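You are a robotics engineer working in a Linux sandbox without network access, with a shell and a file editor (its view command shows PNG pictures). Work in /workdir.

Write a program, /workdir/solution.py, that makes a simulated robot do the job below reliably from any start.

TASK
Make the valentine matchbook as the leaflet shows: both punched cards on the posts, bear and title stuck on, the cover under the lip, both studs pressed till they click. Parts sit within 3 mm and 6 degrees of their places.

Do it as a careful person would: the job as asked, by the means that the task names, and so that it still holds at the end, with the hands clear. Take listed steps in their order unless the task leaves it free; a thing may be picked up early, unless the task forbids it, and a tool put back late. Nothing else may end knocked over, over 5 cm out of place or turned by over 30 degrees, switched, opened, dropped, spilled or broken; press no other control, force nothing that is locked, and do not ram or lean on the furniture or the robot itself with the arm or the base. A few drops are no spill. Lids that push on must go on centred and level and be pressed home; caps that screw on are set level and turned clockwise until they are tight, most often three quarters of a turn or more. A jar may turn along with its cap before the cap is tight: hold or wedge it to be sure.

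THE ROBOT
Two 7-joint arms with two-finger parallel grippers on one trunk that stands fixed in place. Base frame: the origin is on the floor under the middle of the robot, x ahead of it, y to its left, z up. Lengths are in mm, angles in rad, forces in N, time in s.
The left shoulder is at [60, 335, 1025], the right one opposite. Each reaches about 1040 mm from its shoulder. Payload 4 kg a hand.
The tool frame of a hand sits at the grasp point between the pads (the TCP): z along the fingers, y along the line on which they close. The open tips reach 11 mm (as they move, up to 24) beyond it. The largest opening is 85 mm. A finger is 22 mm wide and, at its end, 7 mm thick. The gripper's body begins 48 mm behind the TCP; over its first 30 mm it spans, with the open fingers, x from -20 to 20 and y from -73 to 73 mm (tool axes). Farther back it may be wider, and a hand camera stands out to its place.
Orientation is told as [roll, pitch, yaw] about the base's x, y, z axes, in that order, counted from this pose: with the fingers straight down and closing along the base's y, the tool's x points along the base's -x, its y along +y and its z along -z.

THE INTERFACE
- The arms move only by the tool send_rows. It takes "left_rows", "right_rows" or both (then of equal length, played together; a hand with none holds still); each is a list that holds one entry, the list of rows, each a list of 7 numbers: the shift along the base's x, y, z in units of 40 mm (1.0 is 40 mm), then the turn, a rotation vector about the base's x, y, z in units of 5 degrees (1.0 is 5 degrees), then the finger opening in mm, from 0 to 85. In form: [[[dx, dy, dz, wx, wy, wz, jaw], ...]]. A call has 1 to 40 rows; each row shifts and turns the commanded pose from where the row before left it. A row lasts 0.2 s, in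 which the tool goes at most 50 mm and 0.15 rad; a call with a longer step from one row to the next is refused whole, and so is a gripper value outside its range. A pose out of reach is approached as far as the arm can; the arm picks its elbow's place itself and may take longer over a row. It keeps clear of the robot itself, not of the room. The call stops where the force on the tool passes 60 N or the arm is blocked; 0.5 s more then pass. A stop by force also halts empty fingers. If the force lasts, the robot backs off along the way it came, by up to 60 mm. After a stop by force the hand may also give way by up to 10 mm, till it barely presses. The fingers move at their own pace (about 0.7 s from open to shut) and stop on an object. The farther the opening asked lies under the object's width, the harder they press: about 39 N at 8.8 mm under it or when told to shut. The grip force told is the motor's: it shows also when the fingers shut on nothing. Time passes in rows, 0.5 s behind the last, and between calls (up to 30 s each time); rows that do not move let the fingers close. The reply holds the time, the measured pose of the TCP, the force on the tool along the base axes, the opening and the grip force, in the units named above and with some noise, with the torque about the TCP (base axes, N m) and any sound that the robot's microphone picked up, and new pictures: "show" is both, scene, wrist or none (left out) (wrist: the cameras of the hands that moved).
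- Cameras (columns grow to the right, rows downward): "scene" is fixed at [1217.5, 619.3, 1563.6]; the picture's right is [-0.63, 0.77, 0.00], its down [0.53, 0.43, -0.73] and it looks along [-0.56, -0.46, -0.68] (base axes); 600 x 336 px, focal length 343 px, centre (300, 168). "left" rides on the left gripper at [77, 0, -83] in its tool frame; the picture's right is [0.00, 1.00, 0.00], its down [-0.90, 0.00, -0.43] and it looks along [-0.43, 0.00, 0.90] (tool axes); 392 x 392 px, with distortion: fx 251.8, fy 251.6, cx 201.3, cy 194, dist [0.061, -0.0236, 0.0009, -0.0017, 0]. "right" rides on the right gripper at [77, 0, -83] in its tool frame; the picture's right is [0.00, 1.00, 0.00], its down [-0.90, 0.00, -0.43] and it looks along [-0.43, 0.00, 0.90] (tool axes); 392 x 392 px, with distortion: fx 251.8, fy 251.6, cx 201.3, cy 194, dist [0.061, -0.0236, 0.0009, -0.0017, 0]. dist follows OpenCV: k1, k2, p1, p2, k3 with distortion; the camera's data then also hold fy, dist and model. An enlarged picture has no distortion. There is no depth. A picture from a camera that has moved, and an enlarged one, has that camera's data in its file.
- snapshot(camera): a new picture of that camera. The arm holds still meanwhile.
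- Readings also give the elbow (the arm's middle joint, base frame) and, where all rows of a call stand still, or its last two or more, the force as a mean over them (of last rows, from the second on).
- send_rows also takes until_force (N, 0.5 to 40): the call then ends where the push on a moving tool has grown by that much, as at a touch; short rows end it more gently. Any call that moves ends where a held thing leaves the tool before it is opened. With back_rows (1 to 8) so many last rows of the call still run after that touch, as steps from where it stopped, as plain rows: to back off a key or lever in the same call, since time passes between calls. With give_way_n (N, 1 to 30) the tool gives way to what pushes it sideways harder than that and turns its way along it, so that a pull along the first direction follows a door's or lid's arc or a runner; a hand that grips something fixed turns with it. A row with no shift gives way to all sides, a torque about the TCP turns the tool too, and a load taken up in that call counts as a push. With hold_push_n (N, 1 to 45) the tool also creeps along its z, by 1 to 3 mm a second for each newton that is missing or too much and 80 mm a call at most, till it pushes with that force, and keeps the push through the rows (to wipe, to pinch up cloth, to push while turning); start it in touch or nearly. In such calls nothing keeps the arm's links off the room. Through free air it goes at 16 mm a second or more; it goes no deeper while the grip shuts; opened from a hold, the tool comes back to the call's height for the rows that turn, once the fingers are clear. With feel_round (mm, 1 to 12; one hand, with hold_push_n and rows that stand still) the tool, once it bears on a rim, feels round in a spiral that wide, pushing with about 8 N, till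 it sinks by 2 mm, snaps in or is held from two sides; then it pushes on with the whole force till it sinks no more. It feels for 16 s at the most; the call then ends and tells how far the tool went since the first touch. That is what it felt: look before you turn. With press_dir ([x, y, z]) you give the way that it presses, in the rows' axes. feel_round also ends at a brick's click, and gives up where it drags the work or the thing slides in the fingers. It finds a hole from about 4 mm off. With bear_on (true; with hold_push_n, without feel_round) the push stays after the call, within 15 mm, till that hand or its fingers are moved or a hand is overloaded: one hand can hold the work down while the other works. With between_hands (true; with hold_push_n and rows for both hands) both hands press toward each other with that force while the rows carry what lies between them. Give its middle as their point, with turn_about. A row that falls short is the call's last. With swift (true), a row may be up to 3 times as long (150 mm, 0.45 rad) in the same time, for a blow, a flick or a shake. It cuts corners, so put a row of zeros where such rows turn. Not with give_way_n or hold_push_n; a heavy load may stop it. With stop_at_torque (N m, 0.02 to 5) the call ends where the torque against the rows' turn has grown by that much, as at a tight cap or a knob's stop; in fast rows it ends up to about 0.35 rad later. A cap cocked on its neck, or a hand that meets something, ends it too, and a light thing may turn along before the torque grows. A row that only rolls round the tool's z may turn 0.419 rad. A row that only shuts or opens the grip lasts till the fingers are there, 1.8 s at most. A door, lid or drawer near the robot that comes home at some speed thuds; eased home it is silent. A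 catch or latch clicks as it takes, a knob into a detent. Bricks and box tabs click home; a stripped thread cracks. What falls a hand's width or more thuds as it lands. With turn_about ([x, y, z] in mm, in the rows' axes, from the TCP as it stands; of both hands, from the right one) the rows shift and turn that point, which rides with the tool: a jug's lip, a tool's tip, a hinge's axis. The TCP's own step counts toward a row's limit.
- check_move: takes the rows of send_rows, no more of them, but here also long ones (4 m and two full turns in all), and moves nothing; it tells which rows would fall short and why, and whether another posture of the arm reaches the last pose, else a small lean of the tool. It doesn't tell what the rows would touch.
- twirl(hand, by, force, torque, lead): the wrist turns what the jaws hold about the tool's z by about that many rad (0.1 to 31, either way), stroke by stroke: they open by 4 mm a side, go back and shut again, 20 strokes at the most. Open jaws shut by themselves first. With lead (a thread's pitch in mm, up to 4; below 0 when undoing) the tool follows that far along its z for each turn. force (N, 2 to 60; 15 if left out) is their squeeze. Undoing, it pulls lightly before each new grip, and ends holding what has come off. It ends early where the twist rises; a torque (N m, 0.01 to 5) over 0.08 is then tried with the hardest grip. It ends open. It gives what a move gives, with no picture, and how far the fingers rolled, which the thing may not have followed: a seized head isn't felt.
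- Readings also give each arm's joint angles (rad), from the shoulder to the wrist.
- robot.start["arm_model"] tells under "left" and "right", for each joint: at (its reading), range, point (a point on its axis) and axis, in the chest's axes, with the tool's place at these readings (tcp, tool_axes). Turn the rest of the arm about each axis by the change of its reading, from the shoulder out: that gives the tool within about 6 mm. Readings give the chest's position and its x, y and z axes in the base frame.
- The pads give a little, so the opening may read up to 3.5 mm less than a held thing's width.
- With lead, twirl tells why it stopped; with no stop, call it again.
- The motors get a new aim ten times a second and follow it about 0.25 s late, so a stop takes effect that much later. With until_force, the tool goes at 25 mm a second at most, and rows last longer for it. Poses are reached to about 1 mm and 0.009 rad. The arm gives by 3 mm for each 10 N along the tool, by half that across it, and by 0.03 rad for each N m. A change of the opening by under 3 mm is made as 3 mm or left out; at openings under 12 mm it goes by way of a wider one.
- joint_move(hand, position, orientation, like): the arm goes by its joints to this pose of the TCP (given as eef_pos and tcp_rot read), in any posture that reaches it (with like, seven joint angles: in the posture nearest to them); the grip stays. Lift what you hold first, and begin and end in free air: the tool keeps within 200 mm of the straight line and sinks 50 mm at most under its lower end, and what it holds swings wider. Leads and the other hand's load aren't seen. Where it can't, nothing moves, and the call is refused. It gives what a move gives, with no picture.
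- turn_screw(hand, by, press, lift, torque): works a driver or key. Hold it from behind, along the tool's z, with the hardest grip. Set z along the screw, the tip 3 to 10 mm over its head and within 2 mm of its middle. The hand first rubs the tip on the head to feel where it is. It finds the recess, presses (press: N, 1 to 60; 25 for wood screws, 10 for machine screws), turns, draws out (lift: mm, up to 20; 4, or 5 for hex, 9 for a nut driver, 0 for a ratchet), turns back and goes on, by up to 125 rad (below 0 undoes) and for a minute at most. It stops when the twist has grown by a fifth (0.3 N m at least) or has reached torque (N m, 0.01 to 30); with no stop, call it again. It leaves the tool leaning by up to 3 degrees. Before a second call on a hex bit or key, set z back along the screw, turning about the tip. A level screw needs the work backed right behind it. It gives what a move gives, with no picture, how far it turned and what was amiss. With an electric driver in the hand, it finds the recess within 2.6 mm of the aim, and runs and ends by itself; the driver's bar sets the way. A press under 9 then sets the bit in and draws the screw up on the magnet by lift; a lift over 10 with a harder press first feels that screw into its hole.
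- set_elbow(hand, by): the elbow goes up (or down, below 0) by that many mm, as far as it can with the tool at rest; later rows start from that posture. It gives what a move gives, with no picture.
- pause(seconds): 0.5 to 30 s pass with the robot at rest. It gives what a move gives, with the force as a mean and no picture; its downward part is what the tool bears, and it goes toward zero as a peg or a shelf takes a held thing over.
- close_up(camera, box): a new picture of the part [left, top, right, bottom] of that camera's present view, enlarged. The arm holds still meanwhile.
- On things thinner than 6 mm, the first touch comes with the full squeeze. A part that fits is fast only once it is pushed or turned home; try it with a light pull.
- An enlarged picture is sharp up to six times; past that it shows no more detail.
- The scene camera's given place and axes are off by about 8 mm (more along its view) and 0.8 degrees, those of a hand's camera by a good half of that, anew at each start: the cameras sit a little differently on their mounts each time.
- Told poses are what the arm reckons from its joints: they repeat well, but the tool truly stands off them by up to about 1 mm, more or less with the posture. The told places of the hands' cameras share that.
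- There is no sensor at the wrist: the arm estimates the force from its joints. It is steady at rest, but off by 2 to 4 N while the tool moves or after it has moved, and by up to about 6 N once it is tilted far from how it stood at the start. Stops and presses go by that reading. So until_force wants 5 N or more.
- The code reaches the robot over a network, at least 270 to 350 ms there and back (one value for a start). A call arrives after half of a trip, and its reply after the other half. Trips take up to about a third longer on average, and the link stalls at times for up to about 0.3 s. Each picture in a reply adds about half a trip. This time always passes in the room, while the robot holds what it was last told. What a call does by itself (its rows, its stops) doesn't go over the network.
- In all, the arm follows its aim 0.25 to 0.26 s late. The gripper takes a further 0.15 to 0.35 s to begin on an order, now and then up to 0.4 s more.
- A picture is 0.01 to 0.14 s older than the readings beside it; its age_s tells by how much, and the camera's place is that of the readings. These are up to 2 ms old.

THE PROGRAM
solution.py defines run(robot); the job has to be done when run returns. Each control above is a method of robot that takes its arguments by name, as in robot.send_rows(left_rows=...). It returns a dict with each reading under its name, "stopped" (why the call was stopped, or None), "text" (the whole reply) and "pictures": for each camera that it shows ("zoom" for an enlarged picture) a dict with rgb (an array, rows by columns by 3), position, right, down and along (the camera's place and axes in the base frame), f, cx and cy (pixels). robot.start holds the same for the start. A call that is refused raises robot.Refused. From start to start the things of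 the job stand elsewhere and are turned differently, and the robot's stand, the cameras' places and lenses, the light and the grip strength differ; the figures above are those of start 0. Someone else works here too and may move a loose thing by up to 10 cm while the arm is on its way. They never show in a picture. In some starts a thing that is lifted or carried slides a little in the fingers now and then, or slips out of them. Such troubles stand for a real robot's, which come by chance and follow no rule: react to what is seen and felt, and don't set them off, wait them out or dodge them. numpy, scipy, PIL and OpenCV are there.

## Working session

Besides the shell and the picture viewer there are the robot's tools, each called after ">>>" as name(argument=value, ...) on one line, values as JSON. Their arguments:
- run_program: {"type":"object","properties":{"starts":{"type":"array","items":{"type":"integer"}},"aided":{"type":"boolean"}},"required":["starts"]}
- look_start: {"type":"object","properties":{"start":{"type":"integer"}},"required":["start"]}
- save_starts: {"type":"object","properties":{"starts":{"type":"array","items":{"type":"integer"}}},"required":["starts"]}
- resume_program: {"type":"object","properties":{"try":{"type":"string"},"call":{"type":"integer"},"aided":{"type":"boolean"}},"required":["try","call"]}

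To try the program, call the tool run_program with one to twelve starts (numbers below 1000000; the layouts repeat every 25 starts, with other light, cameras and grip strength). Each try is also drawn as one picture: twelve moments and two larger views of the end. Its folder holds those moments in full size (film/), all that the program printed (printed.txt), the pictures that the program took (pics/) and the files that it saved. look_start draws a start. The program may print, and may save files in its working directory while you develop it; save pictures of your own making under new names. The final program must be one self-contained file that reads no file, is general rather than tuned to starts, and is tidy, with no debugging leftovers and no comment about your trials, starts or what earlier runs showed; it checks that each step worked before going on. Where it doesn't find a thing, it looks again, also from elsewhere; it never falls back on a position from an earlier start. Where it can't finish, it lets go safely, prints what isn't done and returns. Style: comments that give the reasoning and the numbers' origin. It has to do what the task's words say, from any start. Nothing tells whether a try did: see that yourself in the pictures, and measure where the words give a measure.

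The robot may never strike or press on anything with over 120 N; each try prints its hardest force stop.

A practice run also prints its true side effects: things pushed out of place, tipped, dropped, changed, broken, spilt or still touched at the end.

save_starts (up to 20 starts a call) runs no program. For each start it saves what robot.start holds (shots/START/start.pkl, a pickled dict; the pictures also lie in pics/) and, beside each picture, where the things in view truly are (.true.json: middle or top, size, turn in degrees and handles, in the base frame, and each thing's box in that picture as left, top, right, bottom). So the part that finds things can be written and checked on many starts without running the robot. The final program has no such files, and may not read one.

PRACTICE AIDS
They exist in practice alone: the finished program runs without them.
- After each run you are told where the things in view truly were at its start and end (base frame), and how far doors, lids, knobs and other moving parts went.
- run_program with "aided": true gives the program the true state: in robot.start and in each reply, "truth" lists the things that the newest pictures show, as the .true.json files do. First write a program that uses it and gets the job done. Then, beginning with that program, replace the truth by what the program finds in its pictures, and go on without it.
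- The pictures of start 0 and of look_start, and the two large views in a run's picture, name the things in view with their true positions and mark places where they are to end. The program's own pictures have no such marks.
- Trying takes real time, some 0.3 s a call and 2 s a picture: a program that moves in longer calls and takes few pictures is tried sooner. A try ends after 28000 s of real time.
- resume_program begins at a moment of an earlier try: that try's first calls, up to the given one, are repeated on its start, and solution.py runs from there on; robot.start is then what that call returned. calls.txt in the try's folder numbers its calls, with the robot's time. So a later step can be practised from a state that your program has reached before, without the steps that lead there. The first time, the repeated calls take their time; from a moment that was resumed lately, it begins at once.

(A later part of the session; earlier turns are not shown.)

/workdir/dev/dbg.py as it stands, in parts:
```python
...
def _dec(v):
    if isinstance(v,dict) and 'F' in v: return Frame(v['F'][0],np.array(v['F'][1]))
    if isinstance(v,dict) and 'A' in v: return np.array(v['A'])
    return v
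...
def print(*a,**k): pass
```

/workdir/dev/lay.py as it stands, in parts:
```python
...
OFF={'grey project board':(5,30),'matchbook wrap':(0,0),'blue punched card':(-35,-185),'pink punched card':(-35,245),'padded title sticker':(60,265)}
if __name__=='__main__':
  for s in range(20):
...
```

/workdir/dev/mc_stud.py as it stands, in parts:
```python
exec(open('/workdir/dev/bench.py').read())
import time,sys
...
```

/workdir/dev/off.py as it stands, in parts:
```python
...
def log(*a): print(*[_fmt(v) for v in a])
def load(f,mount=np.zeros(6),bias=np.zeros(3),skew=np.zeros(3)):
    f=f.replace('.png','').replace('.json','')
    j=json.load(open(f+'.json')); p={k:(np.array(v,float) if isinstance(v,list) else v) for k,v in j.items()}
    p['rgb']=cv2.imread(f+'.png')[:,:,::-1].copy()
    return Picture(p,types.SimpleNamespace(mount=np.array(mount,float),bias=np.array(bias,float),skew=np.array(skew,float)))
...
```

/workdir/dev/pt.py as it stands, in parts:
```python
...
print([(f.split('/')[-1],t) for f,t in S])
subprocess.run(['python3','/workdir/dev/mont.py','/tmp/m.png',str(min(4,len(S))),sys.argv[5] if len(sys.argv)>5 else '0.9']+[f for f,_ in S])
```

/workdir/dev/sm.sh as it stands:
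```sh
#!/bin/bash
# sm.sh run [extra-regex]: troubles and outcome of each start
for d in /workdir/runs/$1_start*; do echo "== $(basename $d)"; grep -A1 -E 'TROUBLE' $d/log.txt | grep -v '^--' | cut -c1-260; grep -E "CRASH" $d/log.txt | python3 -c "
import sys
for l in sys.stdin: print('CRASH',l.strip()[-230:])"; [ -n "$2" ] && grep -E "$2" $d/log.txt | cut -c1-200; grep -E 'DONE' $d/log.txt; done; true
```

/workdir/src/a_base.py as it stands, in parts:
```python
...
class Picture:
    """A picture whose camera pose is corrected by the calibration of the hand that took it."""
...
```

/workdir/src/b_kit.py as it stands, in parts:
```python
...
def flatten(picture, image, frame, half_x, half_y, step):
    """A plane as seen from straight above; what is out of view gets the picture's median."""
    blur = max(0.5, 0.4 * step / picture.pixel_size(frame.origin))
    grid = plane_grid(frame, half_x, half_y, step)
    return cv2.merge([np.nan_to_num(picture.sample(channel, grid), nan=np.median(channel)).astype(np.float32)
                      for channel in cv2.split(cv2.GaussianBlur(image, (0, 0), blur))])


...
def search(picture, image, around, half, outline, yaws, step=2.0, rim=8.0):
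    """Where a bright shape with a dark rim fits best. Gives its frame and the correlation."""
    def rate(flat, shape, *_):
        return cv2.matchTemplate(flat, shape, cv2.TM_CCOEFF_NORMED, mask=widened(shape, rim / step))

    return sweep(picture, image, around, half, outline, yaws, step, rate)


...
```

>>> run_program(starts=[75,76,77,78,79,80,81,82,83,84,85,86], aided=true)

```text
start 75: the program ran to its end; ended at 1205 s after 579 calls; force stops 0; side effects: none; picture: runs/071_start75/film.png
truly, at the start (base frame, mm): blue punched card middle [675.0, 155.0, 771.0], turned 178.0 degrees; pink punched card middle [675.0, -275.0, 771.0], turned -178.0 degrees; padded bear sticker middle [580.0, 138.0, 771.0], turned 180.0 degrees; padded title sticker middle [580.0, -295.0, 771.0], turned 180.0 degrees; red press stud middle [496.0, -331.0, 757.0], turned -90.0 degrees; red press stud middle [743.0, -141.0, 758.0], turned -2.0 degrees; matchbook wrap front cover middle [640.0, -133.0, 768.0], turned to -0.0 degrees (shut 90.0, open 0.0); matchbook wrap lip middle [640.0, 41.0, 768.0], turned to 0.0 degrees (shut 90.0, open 0.0); matchbook wrap foot fold middle [640.0, 26.0, 768.0], turned to 0.0 degrees (shut 90.0, open 0.0); matchbook wrap spine middle [640.0, -86.0, 768.0], turned to -0.0 degrees (shut 90.0, open 0.0); grey project board middle [635.0, -60.0, 760.0], turned -90.0 degrees; matchbook wrap middle [640.0, -30.0, 768.0], turned 180.0 degrees
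truly, at the end (base frame, mm): blue punched card middle [701.0, 10.0, 765.0], turned -141.0 degrees; pink punched card middle [701.0, 9.0, 766.0], turned -141.0 degrees; padded bear sticker middle [707.0, 2.0, 767.0], turned -141.0 degrees; padded title sticker middle [581.0, -295.0, 771.0], turned -180.0 degrees; red press stud middle [566.0, -234.0, 770.0], turned -168.0 degrees; matchbook leaflet middle [635.0, 478.0, 883.0], turned -95.0 degrees
truly, parts that move: matchbook wrap front cover turns from 90 (shut) to 0 (open) degrees: -0 at the start, -0.1 to 96.9 on the way, 54.1 at the end; matchbook wrap lip turns from 90 (shut) to 0 (open) degrees: 0 at the start, 0 to 131.3 on the way, 71.5 at the end; matchbook wrap foot fold turns from 90 (shut) to 0 (open) degrees: 0 at the start, 0 to 114.1 on the way, 45.6 at the end; matchbook wrap spine turns from 90 (shut) to 0 (open) degrees: -0 at the start, -1.8 to 119.4 on the way, 39.2 at the end

start 76: the program ran to its end; ended at 780 s after 383 calls; force stops 0; side effects: none; picture: runs/071_start76/film.png
truly, at the start (base frame, mm): blue punched card middle [675.0, 155.0, 771.0], turned 178.0 degrees; pink punched card middle [675.0, -275.0, 771.0], turned -178.0 degrees; padded bear sticker middle [580.0, 138.0, 771.0], turned 180.0 degrees; padded title sticker middle [580.0, -295.0, 771.0], turned 180.0 degrees; red press stud middle [588.0, 52.0, 766.0], turned -38.0 degrees; red press stud middle [722.0, -56.0, 766.0], turned 81.0 degrees; matchbook wrap front cover middle [640.0, -133.0, 768.0], turned to -0.0 degrees (shut 90.0, open 0.0); matchbook wrap spine middle [640.0, -86.0, 768.0], turned to -0.0 degrees (shut 90.0, open 0.0); matchbook leaflet middle [633.0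, 479.0, 883.0], turned -95.0 degrees; matchbook wrap middle [640.0, -30.0, 768.0], turned 180.0 degrees; grey project board middle [635.0, -60.0, 760.0], turned -90.0 degrees; matchbook wrap foot fold middle [640.0, 26.0, 768.0], turned to 0.0 degrees (shut 90.0, open 0.0); matchbook wrap lip middle [640.0, 41.0, 768.0], turned to 0.0 degrees (shut 90.0, open 0.0)
truly, at the end (base frame, mm): padded title sticker middle [638.0, -66.0, 777.0], turned -180.0 degrees; red press stud middle [620.0, 14.0, 780.0], turned -56.0 degrees; red press stud middle [656.0, 14.0, 780.0], turned 81.0 degrees; matchbook leaflet middle [633.0, 479.0, 883.0], turned -95.0 degrees
truly, parts that move: matchbook wrap front cover turns from 90 (shut) to 0 (open) degrees: -0 at the start, -0 to 106.4 on the way, 105.3 at the end; matchbook wrap spine turns from 90 (shut) to 0 (open) degrees: -0 at the start, -1.4 to 118.7 on the way, 74 at the end; matchbook wrap foot fold turns from 90 (shut) to 0 (open) degrees: 0 at the start, 0 to 114.1 on the way, 101 at the end; matchbook wrap lip turns from 90 (shut) to 0 (open) degrees: 0 at the start, 0 to 93.9 on the way, 76.9 at the end; heart matchbook cover turns from 0 (shut) to 165 (open) degrees: -0 at the start, -0 to -0 on the way, -0 at the end

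start 77: the program ran to its end; ended at 948 s after 460 calls; force stops 0; side effects: none; picture: runs/071_start77/film.png
truly, at the start (base frame, mm): blue punched card middle [725.0, 155.0, 771.0], turned 178.0 degrees; pink punched card middle [725.0, -275.0, 771.0], turned -178.0 degrees; padded bear sticker middle [630.0, 138.0, 771.0], turned 180.0 degrees; padded title sticker middle [630.0, -295.0, 771.0], turned 180.0 degrees; red press stud middle [571.0, -313.0, 758.0], turned -37.0 degrees; red press stud middle [774.0, -146.0, 766.0], turned -28.0 degrees; matchbook wrap front cover middle [690.0, -133.0, 768.0], turned to -0.0 degrees (shut 90.0, open 0.0); matchbook wrap spine middle [690.0, -86.0, 768.0], turned to -0.0 degrees (shut 90.0, open 0.0); grey project board middle [685.0, -60.0, 760.0], turned -90.0 degrees; matchbook wrap middle [690.0, -30.0, 768.0], turned 180.0 degrees; matchbook wrap foot fold middle [690.0, 26.0, 768.0], turned to 0.0 degrees (shut 90.0, open 0.0); matchbook wrap lip middle [690.0, 41.0, 768.0], turned to 0.0 degrees (shut 90.0, open 0.0)
truly, at the end (base frame, mm): padded title sticker middle [693.0, -64.0, 777.0], turned -180.0 degrees; red press stud middle [675.0, 13.0, 780.0], turned 7.0 degrees; red press stud middle [711.0, 13.0, 780.0], turned 151.0 degrees; matchbook leaflet middle [668.0, 481.0, 883.0], turned -88.0 degrees
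truly, parts that move: matchbook wrap front cover turns from 90 (shut) to 0 (open) degrees: -0 at the start, -0 to 96.4 on the way, 81 at the end; matchbook wrap spine turns from 90 (shut) to 0 (open) degrees: -0 at the start, -1.6 to 119 on the way, 98.5 at the end; matchbook wrap foot fold turns from 90 (shut) to 0 (open) degrees: 0 at the start, -0.1 to 114.1 on the way, 101.1 at the end; matchbook wrap lip turns from 90 (shut) to 0 (open) degrees: 0 at the start, 0 to 93.4 on the way, 76.9 at the end; heart matchbook cover turns from 0 (shut) to 165 (open) degrees: -0 at the start, -0 to -0 on the way, -0 at the end

start 78: the program ran to its end; ended at 1040 s after 524 calls; force stops 0; side effects: none; picture: runs/071_start78/film.png
truly, at the start (base frame, mm): blue punched card middle [725.0, 205.0, 771.0], turned 178.0 degrees; pink punched card middle [725.0, -225.0, 771.0], turned -178.0 degrees; padded bear sticker middle [630.0, 188.0, 771.0], turned 180.0 degrees; padded title sticker middle [630.0, -245.0, 771.0], turned 180.0 degrees; matchbook leaflet middle [710.0, 557.0, 883.0], turned -90.0 degrees; matchbook wrap lip middle [690.0, 91.0, 768.0], turned to 0.0 degrees (shut 90.0, open 0.0); matchbook wrap foot fold middle [690.0, 76.0, 768.0], turned to 0.0 degrees (shut 90.0, open 0.0)
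truly, at the end (base frame, mm): blue punched card middle [741.0, 64.0, 767.0], turned -129.0 degrees; pink punched card middle [741.0, 64.0, 768.0], turned -129.0 degrees; padded bear sticker middle [749.0, 59.0, 768.0], turned -130.0 degrees; padded title sticker middle [630.0, -245.0, 771.0], turned 180.0 degrees; red press stud middle [615.0, -185.0, 770.0], turned 64.0 degrees; matchbook leaflet middle [710.0, 557.0, 883.0], turned -90.0 degrees
truly, parts that move: matchbook wrap lip turns from 90 (shut) to 0 (open) degrees: 0 at the start, 0 to 95.7 on the way, 55.9 at the end; matchbook wrap foot fold turns from 90 (shut) to 0 (open) degrees: 0 at the start, 0 to 110.1 on the way, 80.5 at the end; matchbook wrap front cover turns from 90 (shut) to 0 (open) degrees: -0 at the start, -0 to 94.3 on the way, 51.2 at the end; matchbook wrap spine turns from 90 (shut) to 0 (open) degrees: -0 at the start, -0.3 to 119.4 on the way, 43.6 at the end

start 79: the program ran to its end; ended at 819 s after 398 calls; force stops 0; side effects: none; picture: runs/071_start79/film.png
truly, at the start (base frame, mm): blue punched card middle [725.0, 105.0, 771.0], turned 178.0 degrees; pink punched card middle [725.0, -325.0, 771.0], turned -178.0 degrees; padded bear sticker middle [630.0, 88.0, 771.0], turned 180.0 degrees; padded title sticker middle [630.0, -345.0, 771.0], turned 180.0 degrees; red press stud middle [773.0, -144.0, 766.0], turned 110.0 degrees; red press stud middle [587.0, -185.0, 766.0], turned -156.0 degrees; matchbook wrap front cover middle [690.0, -183.0, 768.0], turned to -0.0 degrees (shut 90.0, open 0.0); matchbook wrap spine middle [690.0, -136.0, 768.0], turned to -0.0 degrees (shut 90.0, open 0.0); grey project board middle [685.0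, -110.0, 760.0], turned -90.0 degrees; matchbook wrap middle [690.0, -80.0, 768.0], turned 180.0 degrees; matchbook wrap foot fold middle [690.0, -24.0, 768.0], turned to 0.0 degrees (shut 90.0, open 0.0); matchbook wrap lip middle [690.0, -9.0, 768.0], turned to 0.0 degrees (shut 90.0, open 0.0); matchbook leaflet middle [682.0, 408.0, 883.0], turned -93.0 degrees
truly, at the end (base frame, mm): blue punched card middle [693.0, -78.0, 770.0], turned 180.0 degrees; padded bear sticker middle [693.0, -88.0, 773.0], turned 179.0 degrees; padded title sticker middle [691.0, -115.0, 777.0], turned 179.0 degrees; red press stud middle [675.0, -36.0, 780.0], turned -153.0 degrees; matchbook leaflet middle [682.0, 408.0, 883.0], turned -93.0 degrees
truly, parts that move: matchbook wrap front cover turns from 90 (shut) to 0 (open) degrees: -0 at the start, -0 to 96 on the way, 92.2 at the end; matchbook wrap spine turns from 90 (shut) to 0 (open) degrees: -0 at the start, -2 to 118.5 on the way, 87.3 at the end; matchbook wrap foot fold turns from 90 (shut) to 0 (open) degrees: 0 at the start, -0.4 to 120.6 on the way, 101.4 at the end; matchbook wrap lip turns from 90 (shut) to 0 (open) degrees: 0 at the start, -1.5 to 90.8 on the way, 76.5 at the end

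start 80: the program ran to its end; ended at 2065 s after 982 calls; force stops 0; side effects: none; picture: runs/071_start80/film.png
truly, at the start (base frame, mm): blue punched card middle [675.0, 105.0, 771.0], turned 178.0 degrees; pink punched card middle [675.0, -325.0, 771.0], turned -178.0 degrees; padded bear sticker middle [580.0, 88.0, 771.0], turned 180.0 degrees; padded title sticker middle [580.0, -345.0, 771.0], turned 180.0 degrees; red press stud middle [562.0, -80.0, 766.0], turned -27.0 degrees; red press stud middle [588.0, -216.0, 766.0], turned -161.0 degrees; matchbook leaflet middle [636.0, 398.0, 883.0], turned -97.0 degrees; matchbook wrap front cover middle [640.0, -183.0, 768.0], turned to -0.0 degrees (shut 90.0, open 0.0); matchbook wrap spine middle [640.0, -136.0, 768.0], turned to -0.0 degrees (shut 90.0, open 0.0); grey project board middle [635.0, -110.0, 760.0], turned -90.0 degrees; matchbook wrap middle [640.0, -80.0, 768.0], turned 180.0 degrees; matchbook wrap lip middle [640.0, -9.0, 768.0], turned to 0.0 degrees (shut 90.0, open 0.0); matchbook wrap foot fold middle [640.0, -24.0, 768.0], turned to 0.0 degrees (shut 90.0, open 0.0); pink library card middle [835.0, 285.0, 750.0], turned -86.0 degrees; cream library card middle [832.0, 365.0, 750.0], turned -93.0 degrees; blue library card middle [835.0, 445.0, 750.0], turned -88.0 degrees
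truly, at the end (base frame, mm): blue punched card middle [651.0, -98.0, 770.0], turned 179.0 degrees; pink punched card middle [678.0, -329.0, 771.0], turned -178.0 degrees; padded bear sticker middle [584.0, 85.0, 771.0], turned 180.0 degrees; padded title sticker middle [583.0, -348.0, 771.0], turned 180.0 degrees; red press stud middle [568.0, -289.0, 770.0], turned -27.0 degrees; red press stud middle [569.0, -243.0, 770.0], turned 153.0 degrees; matchbook leaflet middle [636.0, 398.0, 883.0], turned -97.0 degrees; matchbook wrap front cover middle [650.0, -204.0, 769.0], turned to -0.8 degrees (shut 90.0, open 0.0)
truly, parts that move: matchbook wrap front cover turns from 90 (shut) to 0 (open) degrees: -0 at the start, -5.4 to -0 on the way, -0.8 at the end; matchbook wrap spine turns from 90 (shut) to 0 (open) degrees: -0 at the start, -2.2 to 1.4 on the way, 0.7 at the end; matchbook wrap lip turns from 90 (shut) to 0 (open) degrees: 0 at the start, 0 to 0 on the way, 0 at the end; matchbook wrap foot fold turns from 90 (shut) to 0 (open) degrees: 0 at the start, 0 to 2.5 on the way, 1.4 at the end

start 81: the program ran to its end; ended at 778 s after 384 calls; force stops 0; side effects: none; picture: runs/071_start81/film.png
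truly, at the start (base frame, mm): blue punched card middle [725.0, 155.0, 771.0], turned 178.0 degrees; pink punched card middle [725.0, -275.0, 771.0], turned -178.0 degrees; padded bear sticker middle [630.0, 138.0, 771.0], turned 180.0 degrees; padded title sticker middle [630.0, -295.0, 771.0], turned 180.0 degrees; red press stud middle [754.0, -8.0, 766.0], turned -18.0 degrees; red press stud middle [783.0, -214.0, 766.0], turned 63.0 degrees; matchbook leaflet middle [686.0, 461.0, 883.0], turned -83.0 degrees; matchbook wrap front cover middle [690.0, -133.0, 768.0], turned to -0.0 degrees (shut 90.0, open 0.0); matchbook wrap spine middle [690.0, -86.0, 768.0], turned to -0.0 degrees (shut 90.0, open 0.0); matchbook wrap lip middle [690.0, 41.0, 768.0], turned to 0.0 degrees (shut 90.0, open 0.0); grey project board middle [685.0, -60.0, 760.0], turned -90.0 degrees; matchbook wrap middle [690.0, -30.0, 768.0], turned 180.0 degrees; matchbook wrap foot fold middle [690.0, 26.0, 768.0], turned to 0.0 degrees (shut 90.0, open 0.0)
truly, at the end (base frame, mm): padded title sticker middle [693.0, -66.0, 777.0], turned 180.0 degrees; red press stud middle [712.0, 13.0, 780.0], turned -18.0 degrees; red press stud middle [676.0, 13.0, 780.0], turned 78.0 degrees; matchbook leaflet middle [686.0, 461.0, 883.0], turned -83.0 degrees
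truly, parts that move: matchbook wrap front cover turns from 90 (shut) to 0 (open) degrees: -0 at the start, -0 to 96.8 on the way, 93.1 at the end; matchbook wrap spine turns from 90 (shut) to 0 (open) degrees: -0 at the start, -1.8 to 118.9 on the way, 86.4 at the end; matchbook wrap lip turns from 90 (shut) to 0 (open) degrees: 0 at the start, 0 to 94.2 on the way, 76.8 at the end; matchbook wrap foot fold turns from 90 (shut) to 0 (open) degrees: 0 at the start, 0 to 112.2 on the way, 101.1 at the end; heart matchbook cover turns from 0 (shut) to 165 (open) degrees: -0 at the start, -0 to -0 on the way, -0 at the end

start 82: the program ran to its end; ended at 795 s after 401 calls; force stops 0; side effects: none; picture: runs/071_start82/film.png
truly, at the start (base frame, mm): blue punched card middle [725.0, 105.0, 771.0], turned 178.0 degrees; pink punched card middle [725.0, -325.0, 771.0], turned -178.0 degrees; padded bear sticker middle [630.0, 88.0, 771.0], turned 180.0 degrees; padded title sticker middle [630.0, -345.0, 771.0], turned 180.0 degrees; red press stud middle [568.0, 30.0, 758.0], turned -79.0 degrees; red press stud middle [609.0, -179.0, 766.0], turned -145.0 degrees; matchbook wrap front cover middle [690.0, -183.0, 768.0], turned to -0.0 degrees (shut 90.0, open 0.0); matchbook wrap spine middle [690.0, -136.0, 768.0], turned to -0.0 degrees (shut 90.0, open 0.0); grey project board middle [685.0, -110.0, 760.0], turned -90.0 degrees; matchbook wrap middle [690.0, -80.0, 768.0], turned 180.0 degrees; matchbook wrap foot fold middle [690.0, -24.0, 768.0], turned to 0.0 degrees (shut 90.0, open 0.0); matchbook wrap lip middle [690.0, -9.0, 768.0], turned to 0.0 degrees (shut 90.0, open 0.0); matchbook leaflet middle [668.0, 439.0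, 883.0], turned -91.0 degrees
truly, at the end (base frame, mm): blue punched card middle [694.0, -76.0, 770.0], turned 179.0 degrees; padded bear sticker middle [693.0, -84.0, 773.0], turned 178.0 degrees; padded title sticker middle [693.0, -112.0, 777.0], turned 179.0 degrees; red press stud middle [712.0, -34.0, 780.0], turned -46.0 degrees; matchbook leaflet middle [668.0, 439.0, 883.0], turned -91.0 degrees
truly, parts that move: matchbook wrap front cover turns from 90 (shut) to 0 (open) degrees: -0 at the start, -0 to 96.8 on the way, 95.2 at the end; matchbook wrap spine turns from 90 (shut) to 0 (open) degrees: -0 at the start, -1.4 to 118.5 on the way, 84.3 at the end; matchbook wrap foot fold turns from 90 (shut) to 0 (open) degrees: 0 at the start, 0 to 111.1 on the way, 100.8 at the end; matchbook wrap lip turns from 90 (shut) to 0 (open) degrees: 0 at the start, 0 to 96.2 on the way, 77.1 at the end

start 83: the program ran to its end; ended at 574 s after 255 calls; force stops 0; side effects: mb stud1 on the floor; picture: runs/071_start83/film.png
truly, at the start (base frame, mm): blue punched card middle [675.0, 205.0, 771.0], turned 178.0 degrees; pink punched card middle [675.0, -225.0, 771.0], turned -178.0 degrees; padded bear sticker middle [580.0, 188.0, 771.0], turned 180.0 degrees; padded title sticker middle [580.0, -245.0, 771.0], turned 180.0 degrees; red press stud middle [727.0, -226.0, 766.0], turned -27.0 degrees; matchbook leaflet middle [643.0, 542.0, 883.0], turned -87.0 degrees; matchbook wrap front cover middle [640.0, -83.0, 768.0], turned to -0.0 degrees (shut 90.0, open 0.0); matchbook wrap spine middle [640.0, -36.0, 768.0], turned to -0.0 degrees (shut 90.0, open 0.0); grey project board middle [635.0, -10.0, 760.0],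 turned -90.0 degrees; matchbook wrap middle [640.0, 20.0, 768.0], turned 180.0 degrees; matchbook wrap foot fold middle [640.0, 76.0, 768.0], turned to 0.0 degrees (shut 90.0, open 0.0); matchbook wrap lip middle [640.0, 91.0, 768.0], turned to 0.0 degrees (shut 90.0, open 0.0)
truly, at the end (base frame, mm): blue punched card middle [675.0, 205.0, 771.0], turned 178.0 degrees; pink punched card middle [675.0, -225.0, 771.0], turned -178.0 degrees; padded bear sticker middle [580.0, 188.0, 771.0], turned 180.0 degrees; padded title sticker middle [580.0, -246.0, 771.0], turned -176.0 degrees; matchbook leaflet middle [643.0, 542.0, 883.0], turned -87.0 degrees
truly, parts that move: matchbook wrap front cover turns from 90 (shut) to 0 (open) degrees: -0 at the start, -0 to -0 on the way, -0 at the end; matchbook wrap spine turns from 90 (shut) to 0 (open) degrees: -0 at the start, -0 to 0.2 on the way, 0.2 at the end; matchbook wrap foot fold turns from 90 (shut) to 0 (open) degrees: 0 at the start, 0 to 0.1 on the way, 0.1 at the end; matchbook wrap lip turns from 90 (shut) to 0 (open) degrees: 0 at the start, 0 to 0 on the way, -0 at the end

start 84: the program ran to its end; ended at 889 s after 423 calls; force stops 0; side effects: none; picture: runs/071_start84/film.png
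truly, at the start (base frame, mm): blue punched card middle [725.0, 155.0, 771.0], turned 178.0 degrees; pink punched card middle [725.0, -275.0, 771.0], turned -178.0 degrees; padded bear sticker middle [630.0, 138.0, 771.0], turned 180.0 degrees; padded title sticker middle [630.0, -295.0, 771.0], turned 180.0 degrees; red press stud middle [575.0, -262.0, 758.0], turned 89.0 degrees; red press stud middle [576.0, 52.0, 758.0], turned -87.0 degrees; matchbook wrap lip middle [690.0, 41.0, 768.0], turned to 0.0 degrees (shut 90.0, open 0.0); matchbook wrap foot fold middle [690.0, 26.0, 768.0], turned to 0.0 degrees (shut 90.0, open 0.0); matchbook wrap middle [690.0, -30.0, 768.0], turned 180.0 degrees; grey project board middle [685.0, -60.0, 760.0], turned -90.0 degrees; matchbook leaflet middle [677.0, 492.0, 883.0], turned -91.0 degrees; matchbook wrap spine middle [690.0, -86.0, 768.0], turned to -0.0 degrees (shut 90.0, open 0.0); matchbook wrap front cover middle [690.0, -133.0, 768.0], turned to -0.0 degrees (shut 90.0, open 0.0)
truly, at the end (base frame, mm): blue punched card middle [692.0, -26.0, 770.0], turned 178.0 degrees; padded bear sticker middle [692.0, -36.0, 773.0], turned 178.0 degrees; padded title sticker middle [692.0, -62.0, 777.0], turned 179.0 degrees; red press stud middle [676.0, 16.0, 780.0], turned -12.0 degrees; matchbook leaflet middle [677.0, 492.0, 883.0], turned -91.0 degrees
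truly, parts that move: matchbook wrap lip turns from 90 (shut) to 0 (open) degrees: 0 at the start, 0 to 94.8 on the way, 77 at the end; matchbook wrap foot fold turns from 90 (shut) to 0 (open) degrees: 0 at the start, 0 to 102.9 on the way, 100.9 at the end; matchbook wrap spine turns from 90 (shut) to 0 (open) degrees: -0 at the start, -1.4 to 118.9 on the way, 90.5 at the end; matchbook wrap front cover turns from 90 (shut) to 0 (open) degrees: -0 at the start, -0 to 95.6 on the way, 89 at the end

start 85: the program ran to its end; ended at 765 s after 383 calls; force stops 0; side effects: none; picture: runs/071_start85/film.png
truly, at the start (base frame, mm): blue punched card middle [675.0, 155.0, 771.0], turned 178.0 degrees; pink punched card middle [675.0, -275.0, 771.0], turned -178.0 degrees; padded bear sticker middle [580.0, 138.0, 771.0], turned 180.0 degrees; padded title sticker middle [580.0, -295.0, 771.0], turned 180.0 degrees; red press stud middle [543.0, 54.0, 766.0], turned -96.0 degrees; red press stud middle [613.0, 99.0, 766.0], turned 103.0 degrees; matchbook leaflet middle [643.0, 484.0, 883.0], turned -95.0 degrees; matchbook wrap lip middle [640.0, 41.0, 768.0], turned to 0.0 degrees (shut 90.0, open 0.0); matchbook wrap spine middle [640.0, -86.0, 768.0], turned to -0.0 degrees (shut 90.0, open 0.0); matchbook wrap front cover middle [640.0, -133.0, 768.0], turned to -0.0 degrees (shut 90.0, open 0.0); matchbook wrap middle [640.0, -30.0, 768.0], turned 180.0 degrees; matchbook wrap foot fold middle [640.0, 26.0, 768.0], turned to 0.0 degrees (shut 90.0, open 0.0); grey project board middle [635.0, -60.0, 760.0], turned -90.0 degrees
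truly, at the end (base frame, mm): padded title sticker middle [642.0, -64.0, 777.0], turned 179.0 degrees; red press stud middle [624.0, 13.0, 780.0], turned -98.0 degrees; red press stud middle [660.0, 13.0, 780.0], turned 100.0 degrees; matchbook leaflet middle [643.0, 484.0, 883.0], turned -95.0 degrees
truly, parts that move: matchbook wrap lip turns from 90 (shut) to 0 (open) degrees: 0 at the start, 0 to 97.5 on the way, 77.3 at the end; matchbook wrap spine turns from 90 (shut) to 0 (open) degrees: -0 at the start, -2.2 to 118.5 on the way, 87.3 at the end; matchbook wrap front cover turns from 90 (shut) to 0 (open) degrees: -0 at the start, -0 to 97.1 on the way, 92.3 at the end; matchbook wrap foot fold turns from 90 (shut) to 0 (open) degrees: 0 at the start, -0.4 to 115.7 on the way, 100.7 at the end; heart matchbook cover turns from 0 (shut) to 165 (open) degrees: -0 at the start, -0 to -0 on the way, -0 at the end

start 86: the program ran to its end; ended at 801 s after 384 calls; force stops 0; side effects: none; picture: runs/071_start86/film.png
truly, at the start (base frame, mm): blue punched card middle [725.0, 105.0, 771.0], turned 178.0 degrees; pink punched card middle [725.0, -325.0, 771.0], turned -178.0 degrees; padded bear sticker middle [630.0, 88.0, 771.0], turned 180.0 degrees; padded title sticker middle [630.0, -345.0, 771.0], turned 180.0 degrees; red press stud middle [769.0, -140.0, 766.0], turned 17.0 degrees; red press stud middle [609.0, -65.0, 766.0], turned -20.0 degrees; matchbook leaflet middle [663.0, 400.0, 883.0], turned -93.0 degrees; matchbook wrap lip middle [690.0, -9.0, 768.0], turned to 0.0 degrees (shut 90.0, open 0.0); matchbook wrap foot fold middle [690.0, -24.0, 768.0], turned to 0.0 degrees (shut 90.0, open 0.0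); matchbook wrap middle [690.0, -80.0, 768.0], turned 180.0 degrees; matchbook wrap front cover middle [690.0, -183.0, 768.0], turned to -0.0 degrees (shut 90.0, open 0.0); matchbook wrap spine middle [690.0, -136.0, 768.0], turned to -0.0 degrees (shut 90.0, open 0.0); grey project board middle [685.0, -110.0, 760.0], turned -90.0 degrees
truly, at the end (base frame, mm): blue punched card middle [691.0, -78.0, 770.0], turned 179.0 degrees; padded bear sticker middle [690.0, -86.0, 773.0], turned 179.0 degrees; padded title sticker middle [690.0, -115.0, 777.0], turned 179.0 degrees; red press stud middle [709.0, -36.0, 780.0], turned 16.0 degrees; red press stud middle [673.0, -36.0, 780.0], turned -21.0 degrees; matchbook leaflet middle [663.0, 400.0, 883.0], turned -93.0 degrees
truly, parts that move: matchbook wrap lip turns from 90 (shut) to 0 (open) degrees: 0 at the start, -1.2 to 85.5 on the way, 76.3 at the end; matchbook wrap foot fold turns from 90 (shut) to 0 (open) degrees: 0 at the start, -0.6 to 121.7 on the way, 101.6 at the end; matchbook wrap front cover turns from 90 (shut) to 0 (open) degrees: -0 at the start, -0 to 99.7 on the way, 96.9 at the end; matchbook wrap spine turns from 90 (shut) to 0 (open) degrees: -0 at the start, -1.1 to 118.5 on the way, 82.6 at the end
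```

```bash
cd /workdir; dev/sm.sh 071 | cut -c1-200 | head -120
```

```text
== 071_start75
736.6 TROUBLE the red lip does not lie over the post and the cover
736.6    TRUE red press stud:[660, -12, 789] y102.0 t0
776.8 TROUBLE the red lip does not lie over the post and the cover
776.8    TRUE red press stud:[660, -11, 790] y73.0 t0
834.9 TROUBLE the red lip does not lie over the post and the cover
834.9    TRUE red press stud:[660, -11, 791] y101.0 t0
943.9 TROUBLE a post's mouth is not to be seen
943.9    TRUE red press stud:[660, -11, 790] y-172.0 t0
1001.8 TROUBLE a post's mouth is not to be seen
1001.8    TRUE red press stud:[660, -11, 790] y-169.0 t3
1060.5 TROUBLE a post's mouth is not to be seen
1060.5    TRUE red press stud:[660, -11, 790] y-169.0 t2
1119.0 TROUBLE a post's mouth is not to be seen
1119.0    TRUE red press stud:[659, -11, 790] y-167.0 t3
1177.9 TROUBLE a post's mouth is not to be seen
1177.9    TRUE red press stud:[660, -11, 789] y-168.0 t2
CRASH 1189.9 CRASH make:1791>persist:1741 GiveUp('gave up after 8 tries')
== 071_start76
769.4 DONE
== 071_start77
200.8 TROUBLE no stud is to be seen where one should be
200.8    TRUE red press stud:[614, -189, 770] y7.0 t0 | red press stud:[758, -77, 767] y-3.0 t126
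937.4 DONE
== 071_start78
631.8 TROUBLE a post's mouth is not to be seen
631.8    TRUE red press stud:[708, 41, 790] y64.0 t0
671.4 TROUBLE a post's mouth is not to be seen
671.4    TRUE red press stud:[708, 40, 790] y-164.0 t0
727.1 TROUBLE a post's mouth is not to be seen
727.1    TRUE red press stud:[709, 40, 790] y-165.0 t0
784.3 TROUBLE a post's mouth is not to be seen
784.3    TRUE red press stud:[709, 40, 790] y64.0 t0
841.2 TROUBLE a post's mouth is not to be seen
841.2    TRUE red press stud:[708, 41, 790] y64.0 t0
898.3 TROUBLE a post's mouth is not to be seen
898.3    TRUE red press stud:[708, 40, 790] y64.0 t0
955.9 TROUBLE a post's mouth is not to be seen
955.9    TRUE red press stud:[708, 40, 789] y64.0 t3
1012.9 TROUBLE a post's mouth is not to be seen
1012.9    TRUE red press stud:[709, 41, 790] y64.0 t3
CRASH 1024.8 CRASH make:1791>persist:1741 GiveUp('gave up after 8 tries')
== 071_start79
808.8 DONE
== 071_start80
308.8 TROUBLE something slipped out of the left hand
308.8    TRUE bear sticker:[580, 88, 771] y180.0 t0 | blue card:[639, -77, 770] y180.0 t0 | pink card:[675, -325, 771] y-178.0 t0 | title sticker:[580, -345, 771] y180.0 t0
601.4 TROUBLE the blue card cannot be brought to where a hand can take it
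601.4    TRUE bear sticker:[580, 88, 771] y180.0 t0 | blue card:[642, -81, 770] y180.0 t0 | pink card:[675, -326, 771] y-178.0 t0 | title sticker:[580, -346, 771] y180.0 t0
871.2 TROUBLE the blue card cannot be brought to where a hand can take it
871.2    TRUE bear sticker:[581, 88, 771] y180.0 t0 | blue card:[643, -84, 770] y-180.0 t0 | pink card:[676, -326, 771] y-178.0 t0 | title sticker:[581, -346, 771] y180.0 t0
1131.3 TROUBLE the blue card cannot be brought to where a hand can take it
1131.3    TRUE bear sticker:[581, 87, 771] y180.0 t0 | blue card:[645, -86, 770] y180.0 t0 | pink card:[676, -327, 771] y-178.0 t0 | title sticker:[581, -347, 771] y180.0 t0
1390.4 TROUBLE the blue card cannot be brought to where a hand can take it
1390.4    TRUE bear sticker:[582, 87, 771] y180.0 t0 | blue card:[648, -89, 770] y179.0 t0 | pink card:[677, -327, 771] y-178.0 t0 | title sticker:[582, -347, 771] y180.0 t0
1665.1 TROUBLE the blue card cannot be brought to where a hand can take it
1665.1    TRUE bear sticker:[583, 86, 771] y180.0 t0 | blue card:[648, -93, 770] y179.0 t0 | pink card:[677, -328, 771] y-178.0 t0 | title sticker:[582, -348, 771] y180.0 t0
1922.5 TROUBLE the blue card cannot be brought to where a hand can take it
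1922.5    TRUE bear sticker:[583, 85, 771] y180.0 t0 | blue card:[650, -96, 770] y179.0 t0 | pink card:[677, -328, 771] y-178.0 t0 | title sticker:[582, -348, 771] y180.0 t0
2055.1 TROUBLE no hand can take the blue card as it lies
2055.1    TRUE bear sticker:[584, 85, 771] y180.0 t0 | blue card:[651, -98, 770] y179.0 t0 | pink card:[678, -329, 771] y-178.0 t0 | title sticker:[583, -348, 771] y180.0 t0
CRASH 2059.7 CRASH make:1791>persist:1741 GiveUp('gave up after 8 tries')
== 071_start81
768.6 DONE
== 071_start82
785.4 DONE
== 071_start83
291.1 TROUBLE the right hand did not get a grip
291.1    TRUE red press stud:[562, -141, 775] y40.0 t0 | red press stud:[718, -248, 766] y-23.0 t180
309.6 TROUBLE no stud is to be seen where one should be
309.6    TRUE red press stud:[562, -141, 775] y40.0 t0 | red press stud:[718, -248, 766] y-23.0 t180
356.0 TROUBLE something slipped out of the right hand
356.0    TRUE red press stud:[562, -141, 775] y40.0 t0 | red press stud:[582, -62, 766] y-93.0 t180
374.6 TROUBLE no stud is to be seen where one should be
374.6    TRUE red press stud:[582, -62, 766] y-93.0 t180
496.3 TROUBLE something slipped out of the right hand
496.3    TRUE red press stud:[403, -327, 337] y-177.0 t126 | red press stud:[562, -141, 775] y40.0 t0
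531.3 TROUBLE no stud is to be seen where one should be
531.3    TRUE red press stud:[562, -141, 775] y40.0 t0
562.9 TROUBLE no stud is to be seen where one should be
562.9    TRUE 
CRASH 566.2 CRASH make:1791>gather_studs:1691 GiveUp('a stud cannot be found or stood up')
== 071_start84
223.6 TROUBLE something slipped out of the right hand
223.6    TRUE red press stud:[596, -239, 766] y-148.0 t180 | red press stud:[615, -190, 770] y-12.0 t0
879.5 DONE
== 071_start85
755.4 DONE
== 071_start86
790.0 DONE
```

```bash
cd /workdir; for s in 75 76 77 78 79 81 82 84 85 86; do echo "== $s"; sed -n '/cover held/,/CHECKPOINT stud1/p' runs/071_start$s/log.txt | grep -E "HINGE|hole|socket|lip check|cover held|REPLY" | head -14 | cut -c1-170; done
```

```text
== 75
628.0 cover held [0.94, 4.9, 4.01] [-5.3, -4.8, 12.0]
628.0    HINGE cover down spine 86.8 cover 94.4 foot 0.1 lip -0.0 | [641.0, -30.0, 768.0] y-180.0 t0
689.8 hole [-0.25, -2.0, 0.0] 0.93 [-22.25, 43.86, 5.38] [-1.5, -0.6, 5.8]
689.8    HINGE lip down spine 88.4 cover 92.8 foot 87.7 lip 94.4 | [641.0, -30.0, 768.0] y-180.0 t0
693.2 hole [-0.25, -2.0, 0.0] 0.94 [-22.26, 43.87, 5.42] [-1.4, -3.1, 5.6]
693.2    HINGE lip down spine 88.5 cover 92.7 foot 87.7 lip 94.4 | [641.0, -30.0, 768.0] y-180.0 t0
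696.5 hole [0.0, -2.0, 0.0] 0.94 [-22.43, 44.83, 5.35] [0.4, -4.1, 4.4]
696.5    HINGE lip down spine 88.5 cover 92.7 foot 87.4 lip 94.7 | [641.0, -30.0, 768.0] y-180.0 t0
699.8 hole [-0.25, -2.0, 0.0] 0.94 [-22.53, 45.2, 5.26] [0.2, -5.9, 4.3]
699.8    HINGE lip down spine 88.5 cover 92.7 foot 87.4 lip 94.7 | [641.0, -30.0, 768.0] y-180.0 t0
703.1 hole [-0.25, -2.0, 0.0] 0.94 [-22.71, 48.53, 4.95] [-1.3, -5.8, 2.6]
703.1    HINGE lip down spine 88.5 cover 92.7 foot 87.4 lip 94.7 | [641.0, -30.0, 768.0] y-180.0 t0
706.3 hole [-0.25, -1.75, 0.0] 0.94 [-23.1, 50.53, 4.95] [-1.8, -6.2, 3.4]
706.3    HINGE lip down spine 88.5 cover 92.7 foot 87.4 lip 94.7 | [641.0, -30.0, 768.0] y-180.0 t0
== 76
520.2 cover held [1.25, 4.96, 4.11] [-2.0, -0.9, 8.9]
520.2    HINGE cover down spine 87.6 cover 93.5 foot 0.3 lip -0.0 | [640.0, -30.0, 768.0] y-180.0 t0
579.2 hole [0.25, 0.25, 0.0] 0.94 [-22.42, 43.38, 5.64] [0.1, 1.8, 4.2]
579.2    HINGE lip down spine 88.3 cover 92.8 foot 88.4 lip 93.9 | [641.0, -30.0, 768.0] y-180.0 t0
606.1 socket [17.6, 43.2, 6.6] 0.15
606.1 lip check 0.30
611.4 over socket [-0.06, -0.18, 2.8]
626.0    REPLY right heard: snap q [-3.0, 67.0, -42.0, 65.0, 4.0, 45.0, 75.0] tool [659.2, 8.7, 804.5]
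632.2    HINGE stud 1 spine None cover 94.6 foot 91.2 lip 93.3 | [641.0, -30.0, 768.0] y180.0 t0
== 77
686.0 cover held [0.41, 5.59, 4.08] [-4.3, -1.7, 9.2]
686.0    HINGE cover down spine 88.1 cover 93.1 foot 0.2 lip -0.0 | [691.0, -30.0, 768.0] y-180.0 t0
745.3 hole [-0.5, -0.5, 0.0] 0.94 [-22.46, 43.14, 4.88] [0.6, 2.5, 3.9]
745.3    HINGE lip down spine 90.2 cover 90.9 foot 89.2 lip 93.4 | [691.0, -29.0, 768.0] y-180.0 t0
771.9 socket [18.5, 40.4, 6.6] 0.16
771.9 lip check 0.24
777.1 over socket [0.55, 0.32, 2.9]
793.4    REPLY right heard: snap q [-3.0, 76.0, -55.0, 47.0, 20.0, 57.0, 69.0] tool [711.3, 9.6, 805.2]
799.6    HINGE stud 1 spine None cover 91.7 foot 91.2 lip 93.2 | [692.0, -29.0, 768.0] y-180.0 t0
== 78
536.8 cover held [1.07, 5.24, 3.95] [-3.3, -1.8, 12.2]
536.8    HINGE cover down spine 91.1 cover 90.1 foot 0.6 lip -0.0 | [690.0, 19.0, 768.0] y-179.0 t0
587.1 hole [0.25, -2.0, 0.0] 0.95 [-22.9, 43.21, 5.32] [-1.7, 2.5, 6.8]
587.1    HINGE lip down spine 92.7 cover 88.4 foot 91.9 lip 90.9 | [691.0, 19.0, 768.0] y-179.0 t0
590.0 hole [0.5, -2.0, 0.0] 0.94 [-22.89, 43.16, 5.25] [-1.4, 0.9, 6.8]
590.0    HINGE lip down spine 92.8 cover 88.4 foot 91.8 lip 90.9 | [691.0, 19.0, 768.0] y-179.0 t0
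592.9 hole [0.25, -1.75, 0.0] 0.95 [-22.66, 44.09, 5.38] [-0.5, -1.7, 6.4]
592.9    HINGE lip down spine 92.8 cover 88.4 foot 89.5 lip 95.1 | [691.0, 20.0, 768.0] y-179.0 t0
595.9 hole [0.25, -1.5, 0.0] 0.96 [-22.66, 46.64, 4.96] [-1.2, -1.2, 6.2]
595.9    HINGE lip down spine 92.8 cover 88.3 foot 89.6 lip 95.4 | [691.0, 20.0, 768.0] y-179.0 t0
598.8 hole [0.25, -1.5, 0.0] 0.95 [-22.34, 47.99, 4.98] [-1.5, -1.7, 6.4]
598.8    HINGE lip down spine 92.8 cover 88.3 foot 89.6 lip 95.6 | [691.0, 20.0, 768.0] y-179.0 t0
601.8 hole [0.25, -1.75, 0.0] 0.95 [-22.33, 48.99, 5.08] [-1.6, -2.3, 7.0]
601.8    HINGE lip down spine 92.8 cover 88.3 foot 89.6 lip 95.7 | [691.0, 20.0, 768.0] y-179.0 t0
== 79
552.2 cover held [-0.01, 5.06, 3.98] [-0.4, -1.6, 13.8]
552.2    HINGE cover down spine 87.4 cover 93.8 foot 0.7 lip -0.0 | [690.0, -80.0, 768.0] y-180.0 t0
614.3 hole [-0.25, 0.25, 0.0] 0.94 [-22.12, 43.49, 5.73] [-1.8, 2.9, 6.3]
614.3    HINGE lip down spine 88.0 cover 93.1 foot 91.9 lip 90.8 | [690.0, -80.0, 768.0] y-180.0 t0
642.4 socket [19.5, 44.7, 6.6] 0.14
642.4 lip check 0.28
648.0 over socket [0.29, 0.01, 2.51]
663.3    REPLY right heard: snap q [-6.0, 72.0, -44.0, 52.0, 6.0, 56.0, 79.0] tool [711.5, -40.1, 804.1]
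669.6    HINGE stud 1 spine 87.7 cover 92.8 foot 92.6 lip 90.0 | [691.0, -80.0, 768.0] y179.0 t0
== 81
518.9 cover held [0.58, 5.03, 3.89] [-4.4, -2.7, 11.9]
518.9    HINGE cover down spine 87.5 cover 93.7 foot 0.2 lip -0.0 | [690.0, -31.0, 768.0] y-180.0 t0
578.9 hole [0.5, -0.25, 0.0] 0.94 [-21.57, 43.49, 5.52] [-3.4, -0.4, 7.6]
578.9    HINGE lip down spine 90.4 cover 90.7 foot 89.0 lip 93.5 | [691.0, -31.0, 768.0] y180.0 t0
606.1 socket [19.8, 44.0, 6.6] 0.14
606.1 lip check 0.27
611.2 over socket [-0.13, 0.31, 2.7]
627.7    REPLY right heard: snap q [-1.0, 74.0, -48.0, 48.0, 13.0, 56.0, 72.0] tool [710.8, 8.4, 804.6]
633.8    HINGE stud 1 spine None cover 92.4 foot 91.1 lip 93.4 | [692.0, -30.0, 768.0] y180.0 t0
== 82
506.5 cover held [-1.27, 5.23, 4.3] [-1.9, -2.3, 12.7]
506.5    HINGE cover down spine 87.6 cover 93.6 foot 0.2 lip -0.0 | [690.0, -80.0, 768.0] y-180.0 t0
567.5 hole [0.5, -3.25, 0.0] 0.94 [-21.55, 43.26, 5.72] [0.3, 2.4, 6.3]
567.5    HINGE lip down spine 88.5 cover 92.6 foot 96.0 lip 86.5 | [691.0, -80.0, 768.0] y-180.0 t0
583.5 hole [0.5, -3.25, 0.0] 0.93 [-20.99, 36.1, 5.12] [1.1, 0.4, 4.1]
583.5    HINGE lip down spine 88.6 cover 92.6 foot 98.8 lip 83.5 | [691.0, -80.0, 768.0] y-180.0 t0
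586.8 hole [0.75, -3.0, 0.0] 0.94 [-21.05, 36.45, 5.19] [2.3, -2.6, 2.6]
586.8    HINGE lip down spine 88.6 cover 92.6 foot 96.5 lip 86.0 | [691.0, -80.0, 768.0] y-180.0 t0
590.1 hole [0.5, -1.75, 0.0] 0.94 [-21.25, 37.85, 4.69] [2.2, -3.9, 3.8]
590.1    HINGE lip down spine 88.6 cover 92.6 foot 89.7 lip 96.1 | [691.0, -80.0, 768.0] y-180.0 t0
593.1 hole [0.75, -1.75, 0.0] 0.94 [-21.56, 40.05, 4.99] [1.2, -2.6, 5.6]
593.1    HINGE lip down spine 88.7 cover 92.6 foot 89.7 lip 96.2 | [691.0, -80.0, 768.0] y-180.0 t0
596.1 hole [0.75, -1.75, 0.0] 0.94 [-21.7, 40.53, 4.9] [1.8, -3.7, 5.4]
596.1    HINGE lip down spine 88.6 cover 92.6 foot 89.7 lip 96.1 | [691.0, -80.0, 768.0] y-180.0 t0
== 84
630.8 cover held [1.32, 5.03, 4.18] [-0.6, 0.2, 12.9]
630.8    HINGE cover down spine 86.7 cover 94.4 foot 0.2 lip -0.0 | [690.0, -29.0, 768.0] y180.0 t0
690.2 hole [0.75, -1.5, 0.0] 0.94 [-21.35, 44.52, 5.53] [-0.8, 0.5, 4.6]
690.2    HINGE lip down spine 88.7 cover 92.4 foot 87.2 lip 94.8 | [691.0, -29.0, 768.0] y180.0 t0
717.2 socket [18.9, 41.5, 6.6] 0.13
717.2 lip check 0.29
722.2 over socket [0.38, -0.96, 2.18]
739.0    REPLY right heard: snap q [17.0, 67.0, 9.0, 50.0, -50.0, 64.0, 100.0] tool [711.0, 8.8, 804.7]
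745.3    HINGE stud 1 spine 87.9 cover 92.4 foot 88.2 lip 94.1 | [692.0, -28.0, 768.0] y179.0 t0
== 85
509.9 cover held [-0.34, 4.97, 4.07] [-3.4, -2.8, 14.4]
509.9    HINGE cover down spine 86.5 cover 94.6 foot 0.3 lip -0.0 | [640.0, -31.0, 768.0] y180.0 t0
568.7 hole [0.5, 1.0, 0.0] 0.94 [-21.01, 43.8, 5.61] [-0.6, 0.8, 6.0]
568.7    HINGE lip down spine 88.0 cover 93.1 foot 84.3 lip 97.5 | [640.0, -30.0, 768.0] y180.0 t0
594.9 socket [18.4, 44.2, 6.6] 0.13
594.9 lip check 0.30
600.1 over socket [-0.03, -0.09, 2.1]
614.6    REPLY right heard: snap q [-6.0, 69.0, -48.0, 66.0, 13.0, 44.0, 69.0] tool [659.4, 7.7, 805.5]
621.0    HINGE stud 1 spine None cover 93.0 foot 85.2 lip 96.6 | [640.0, -31.0, 768.0] y179.0 t0
== 86
530.8 cover held [1.06, 4.97, 3.82] [-2.7, -1.1, 11.9]
530.8    HINGE cover down spine 88.8 cover 92.4 foot 0.7 lip -0.0 | [690.0, -80.0, 768.0] y-179.0 t0
592.7 hole [0.75, -0.25, 0.0] 0.93 [-21.64, 42.9, 5.8] [-4.0, 1.6, 6.8]
592.7    HINGE lip down spine 90.1 cover 91.0 foot 97.4 lip 85.0 | [691.0, -80.0, 768.0] y-179.0 t0
620.6 socket [18.6, 43.9, 6.6] 0.13
620.6 lip check 0.30
626.1 over socket [0.75, -0.37, 2.39]
642.9    REPLY right heard: snap q [-5.0, 72.0, -42.0, 51.0, 4.0, 57.0, 81.0] tool [711.4, -42.3, 804.3]
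649.0    HINGE stud 1 spine 89.4 cover 91.0 foot 99.0 lip 83.2 | [692.0, -80.0, 768.0] y180.0 t0
```

```bash
cd /workdir; cat dev/off.py | head -40; cat > dev/t_hole.py <<'P'
exec(open('/workdir/dev/bench.py').read())
def holes():
    for f in sorted(glob.glob('/workdir/runs/*/k*_hole.pkl')):
        d=f.rsplit('/',1)[0]; t=float(f.split('/k')[-1].split('_')[0]); L=open(d+'/log.txt').read()
        m=re.search(rf'^{t} +HINGE lip down .*foot (\S+) lip (\S+)',L,re.M); h=re.search(rf'^{t} hole \[(\S+), (\S+),',L,re.M)
        if not m or not h or m.group(1)=='None': continue
        data,mount,bias,skew,kw=pickle.load(open(f,'rb'))
        p=Picture(data,types.SimpleNamespace(mount=mount,bias=bias,skew=skew))
        yield d[-11:],t,float(m.group(1)),float(m.group(2)),float(h.group(2)),p,_dec(kw['around'])
if __name__=='__main__':
    H=[];seen=set()
    for h in holes():
        k=(h[0][-2:],round(h[2]))
        if k not in seen: seen.add(k); H.append(h)
    H.sort(key=lambda h:h[2]); T=[]
    for d,t,foot,lip,e,p,a in H:
        im=flatten(p,p.rgb,a,7,9,0.1); im=np.uint8(np.clip(im*1.4,0,255)).transpose(1,0,2)[::-1,:,::-1].copy()
        cv2.putText(im,f'{d[-2:]} {foot:.0f}/{lip:.0f} {e:+.1f}',(2,12),0,.42,(0,255,255),1); T.append(im)
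    n=9; T+=[T[0]*0]*(-len(T)%n); print(len(H))
    cv2.imwrite('/tmp/m.png',np.vstack([np.hstack(T[i:i+n]) for i in range(0,len(T),n)]))
P
python3 dev/t_hole.py
```

```text
import glob,json,re,os,types
for _f in sorted(glob.glob('/workdir/src/*.py')): exec(compile(open(_f).read(),_f,'exec'))
exec(open('/workdir/dev/dbg.py').read()); del print
def log(*a): print(*[_fmt(v) for v in a])
def load(f,mount=np.zeros(6),bias=np.zeros(3),skew=np.zeros(3)):
    f=f.replace('.png','').replace('.json','')
    j=json.load(open(f+'.json')); p={k:(np.array(v,float) if isinstance(v,list) else v) for k,v in j.items()}
    p['rgb']=cv2.imread(f+'.png')[:,:,::-1].copy()
    return Picture(p,types.SimpleNamespace(mount=np.array(mount,float),bias=np.array(bias,float),skew=np.array(skew,float)))
def ortho(p,frame,hx,hy,step):
    g=plane_grid(frame,hx,hy,step)
    return np.nan_to_num(np.stack([p.sample(p.rgb[...,k],g) for k in range(3)],-1)).astype(np.uint8)
def save(f,im): cv2.imwrite(f,np.ascontiguousarray(np.asarray(im)[:,:,::-1]))
def mounts(d):
    return [np.array(eval(re.search(r'mount (\[.*?\])',l).group(1))) for l in open(d+'/log.txt') if ' mount ' in l]
def draw(p,pts,col=(0,255,0),im=None,k=2):
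    im=cv2.resize(p.rgb.astype(np.uint8),None,fx=k,fy=k,interpolation=cv2.INTER_CUBIC) if im is None else im
    for u in p.pixels(np.atleast_2d(pts)): cv2.circle(im,(int((u[0]*k-.5)*16),int((u[1]*k-.5)*16)),16,col,-1,cv2.LINE_AA,4)
    return im
def kept(f):
    import pickle; d,m,b,sk,kw=pickle.load(open(f,'rb'))
    return Picture(d,types.SimpleNamespace(mount=m,bias=b,skew=sk)),{k:_dec(v) for k,v in kw.items()}
def fake(board,cls=None):
    r={'pictures':{'left':{},'right':{}}}
    for s in('left','right'): r.update({s+'_eef_pos':np.zeros(3),s+'_tcp_rot':np.zeros(3)})
    j=(cls or Studs)(types.SimpleNamespace(start=r)); j.board=j.book=Frame(board); return j
47
```

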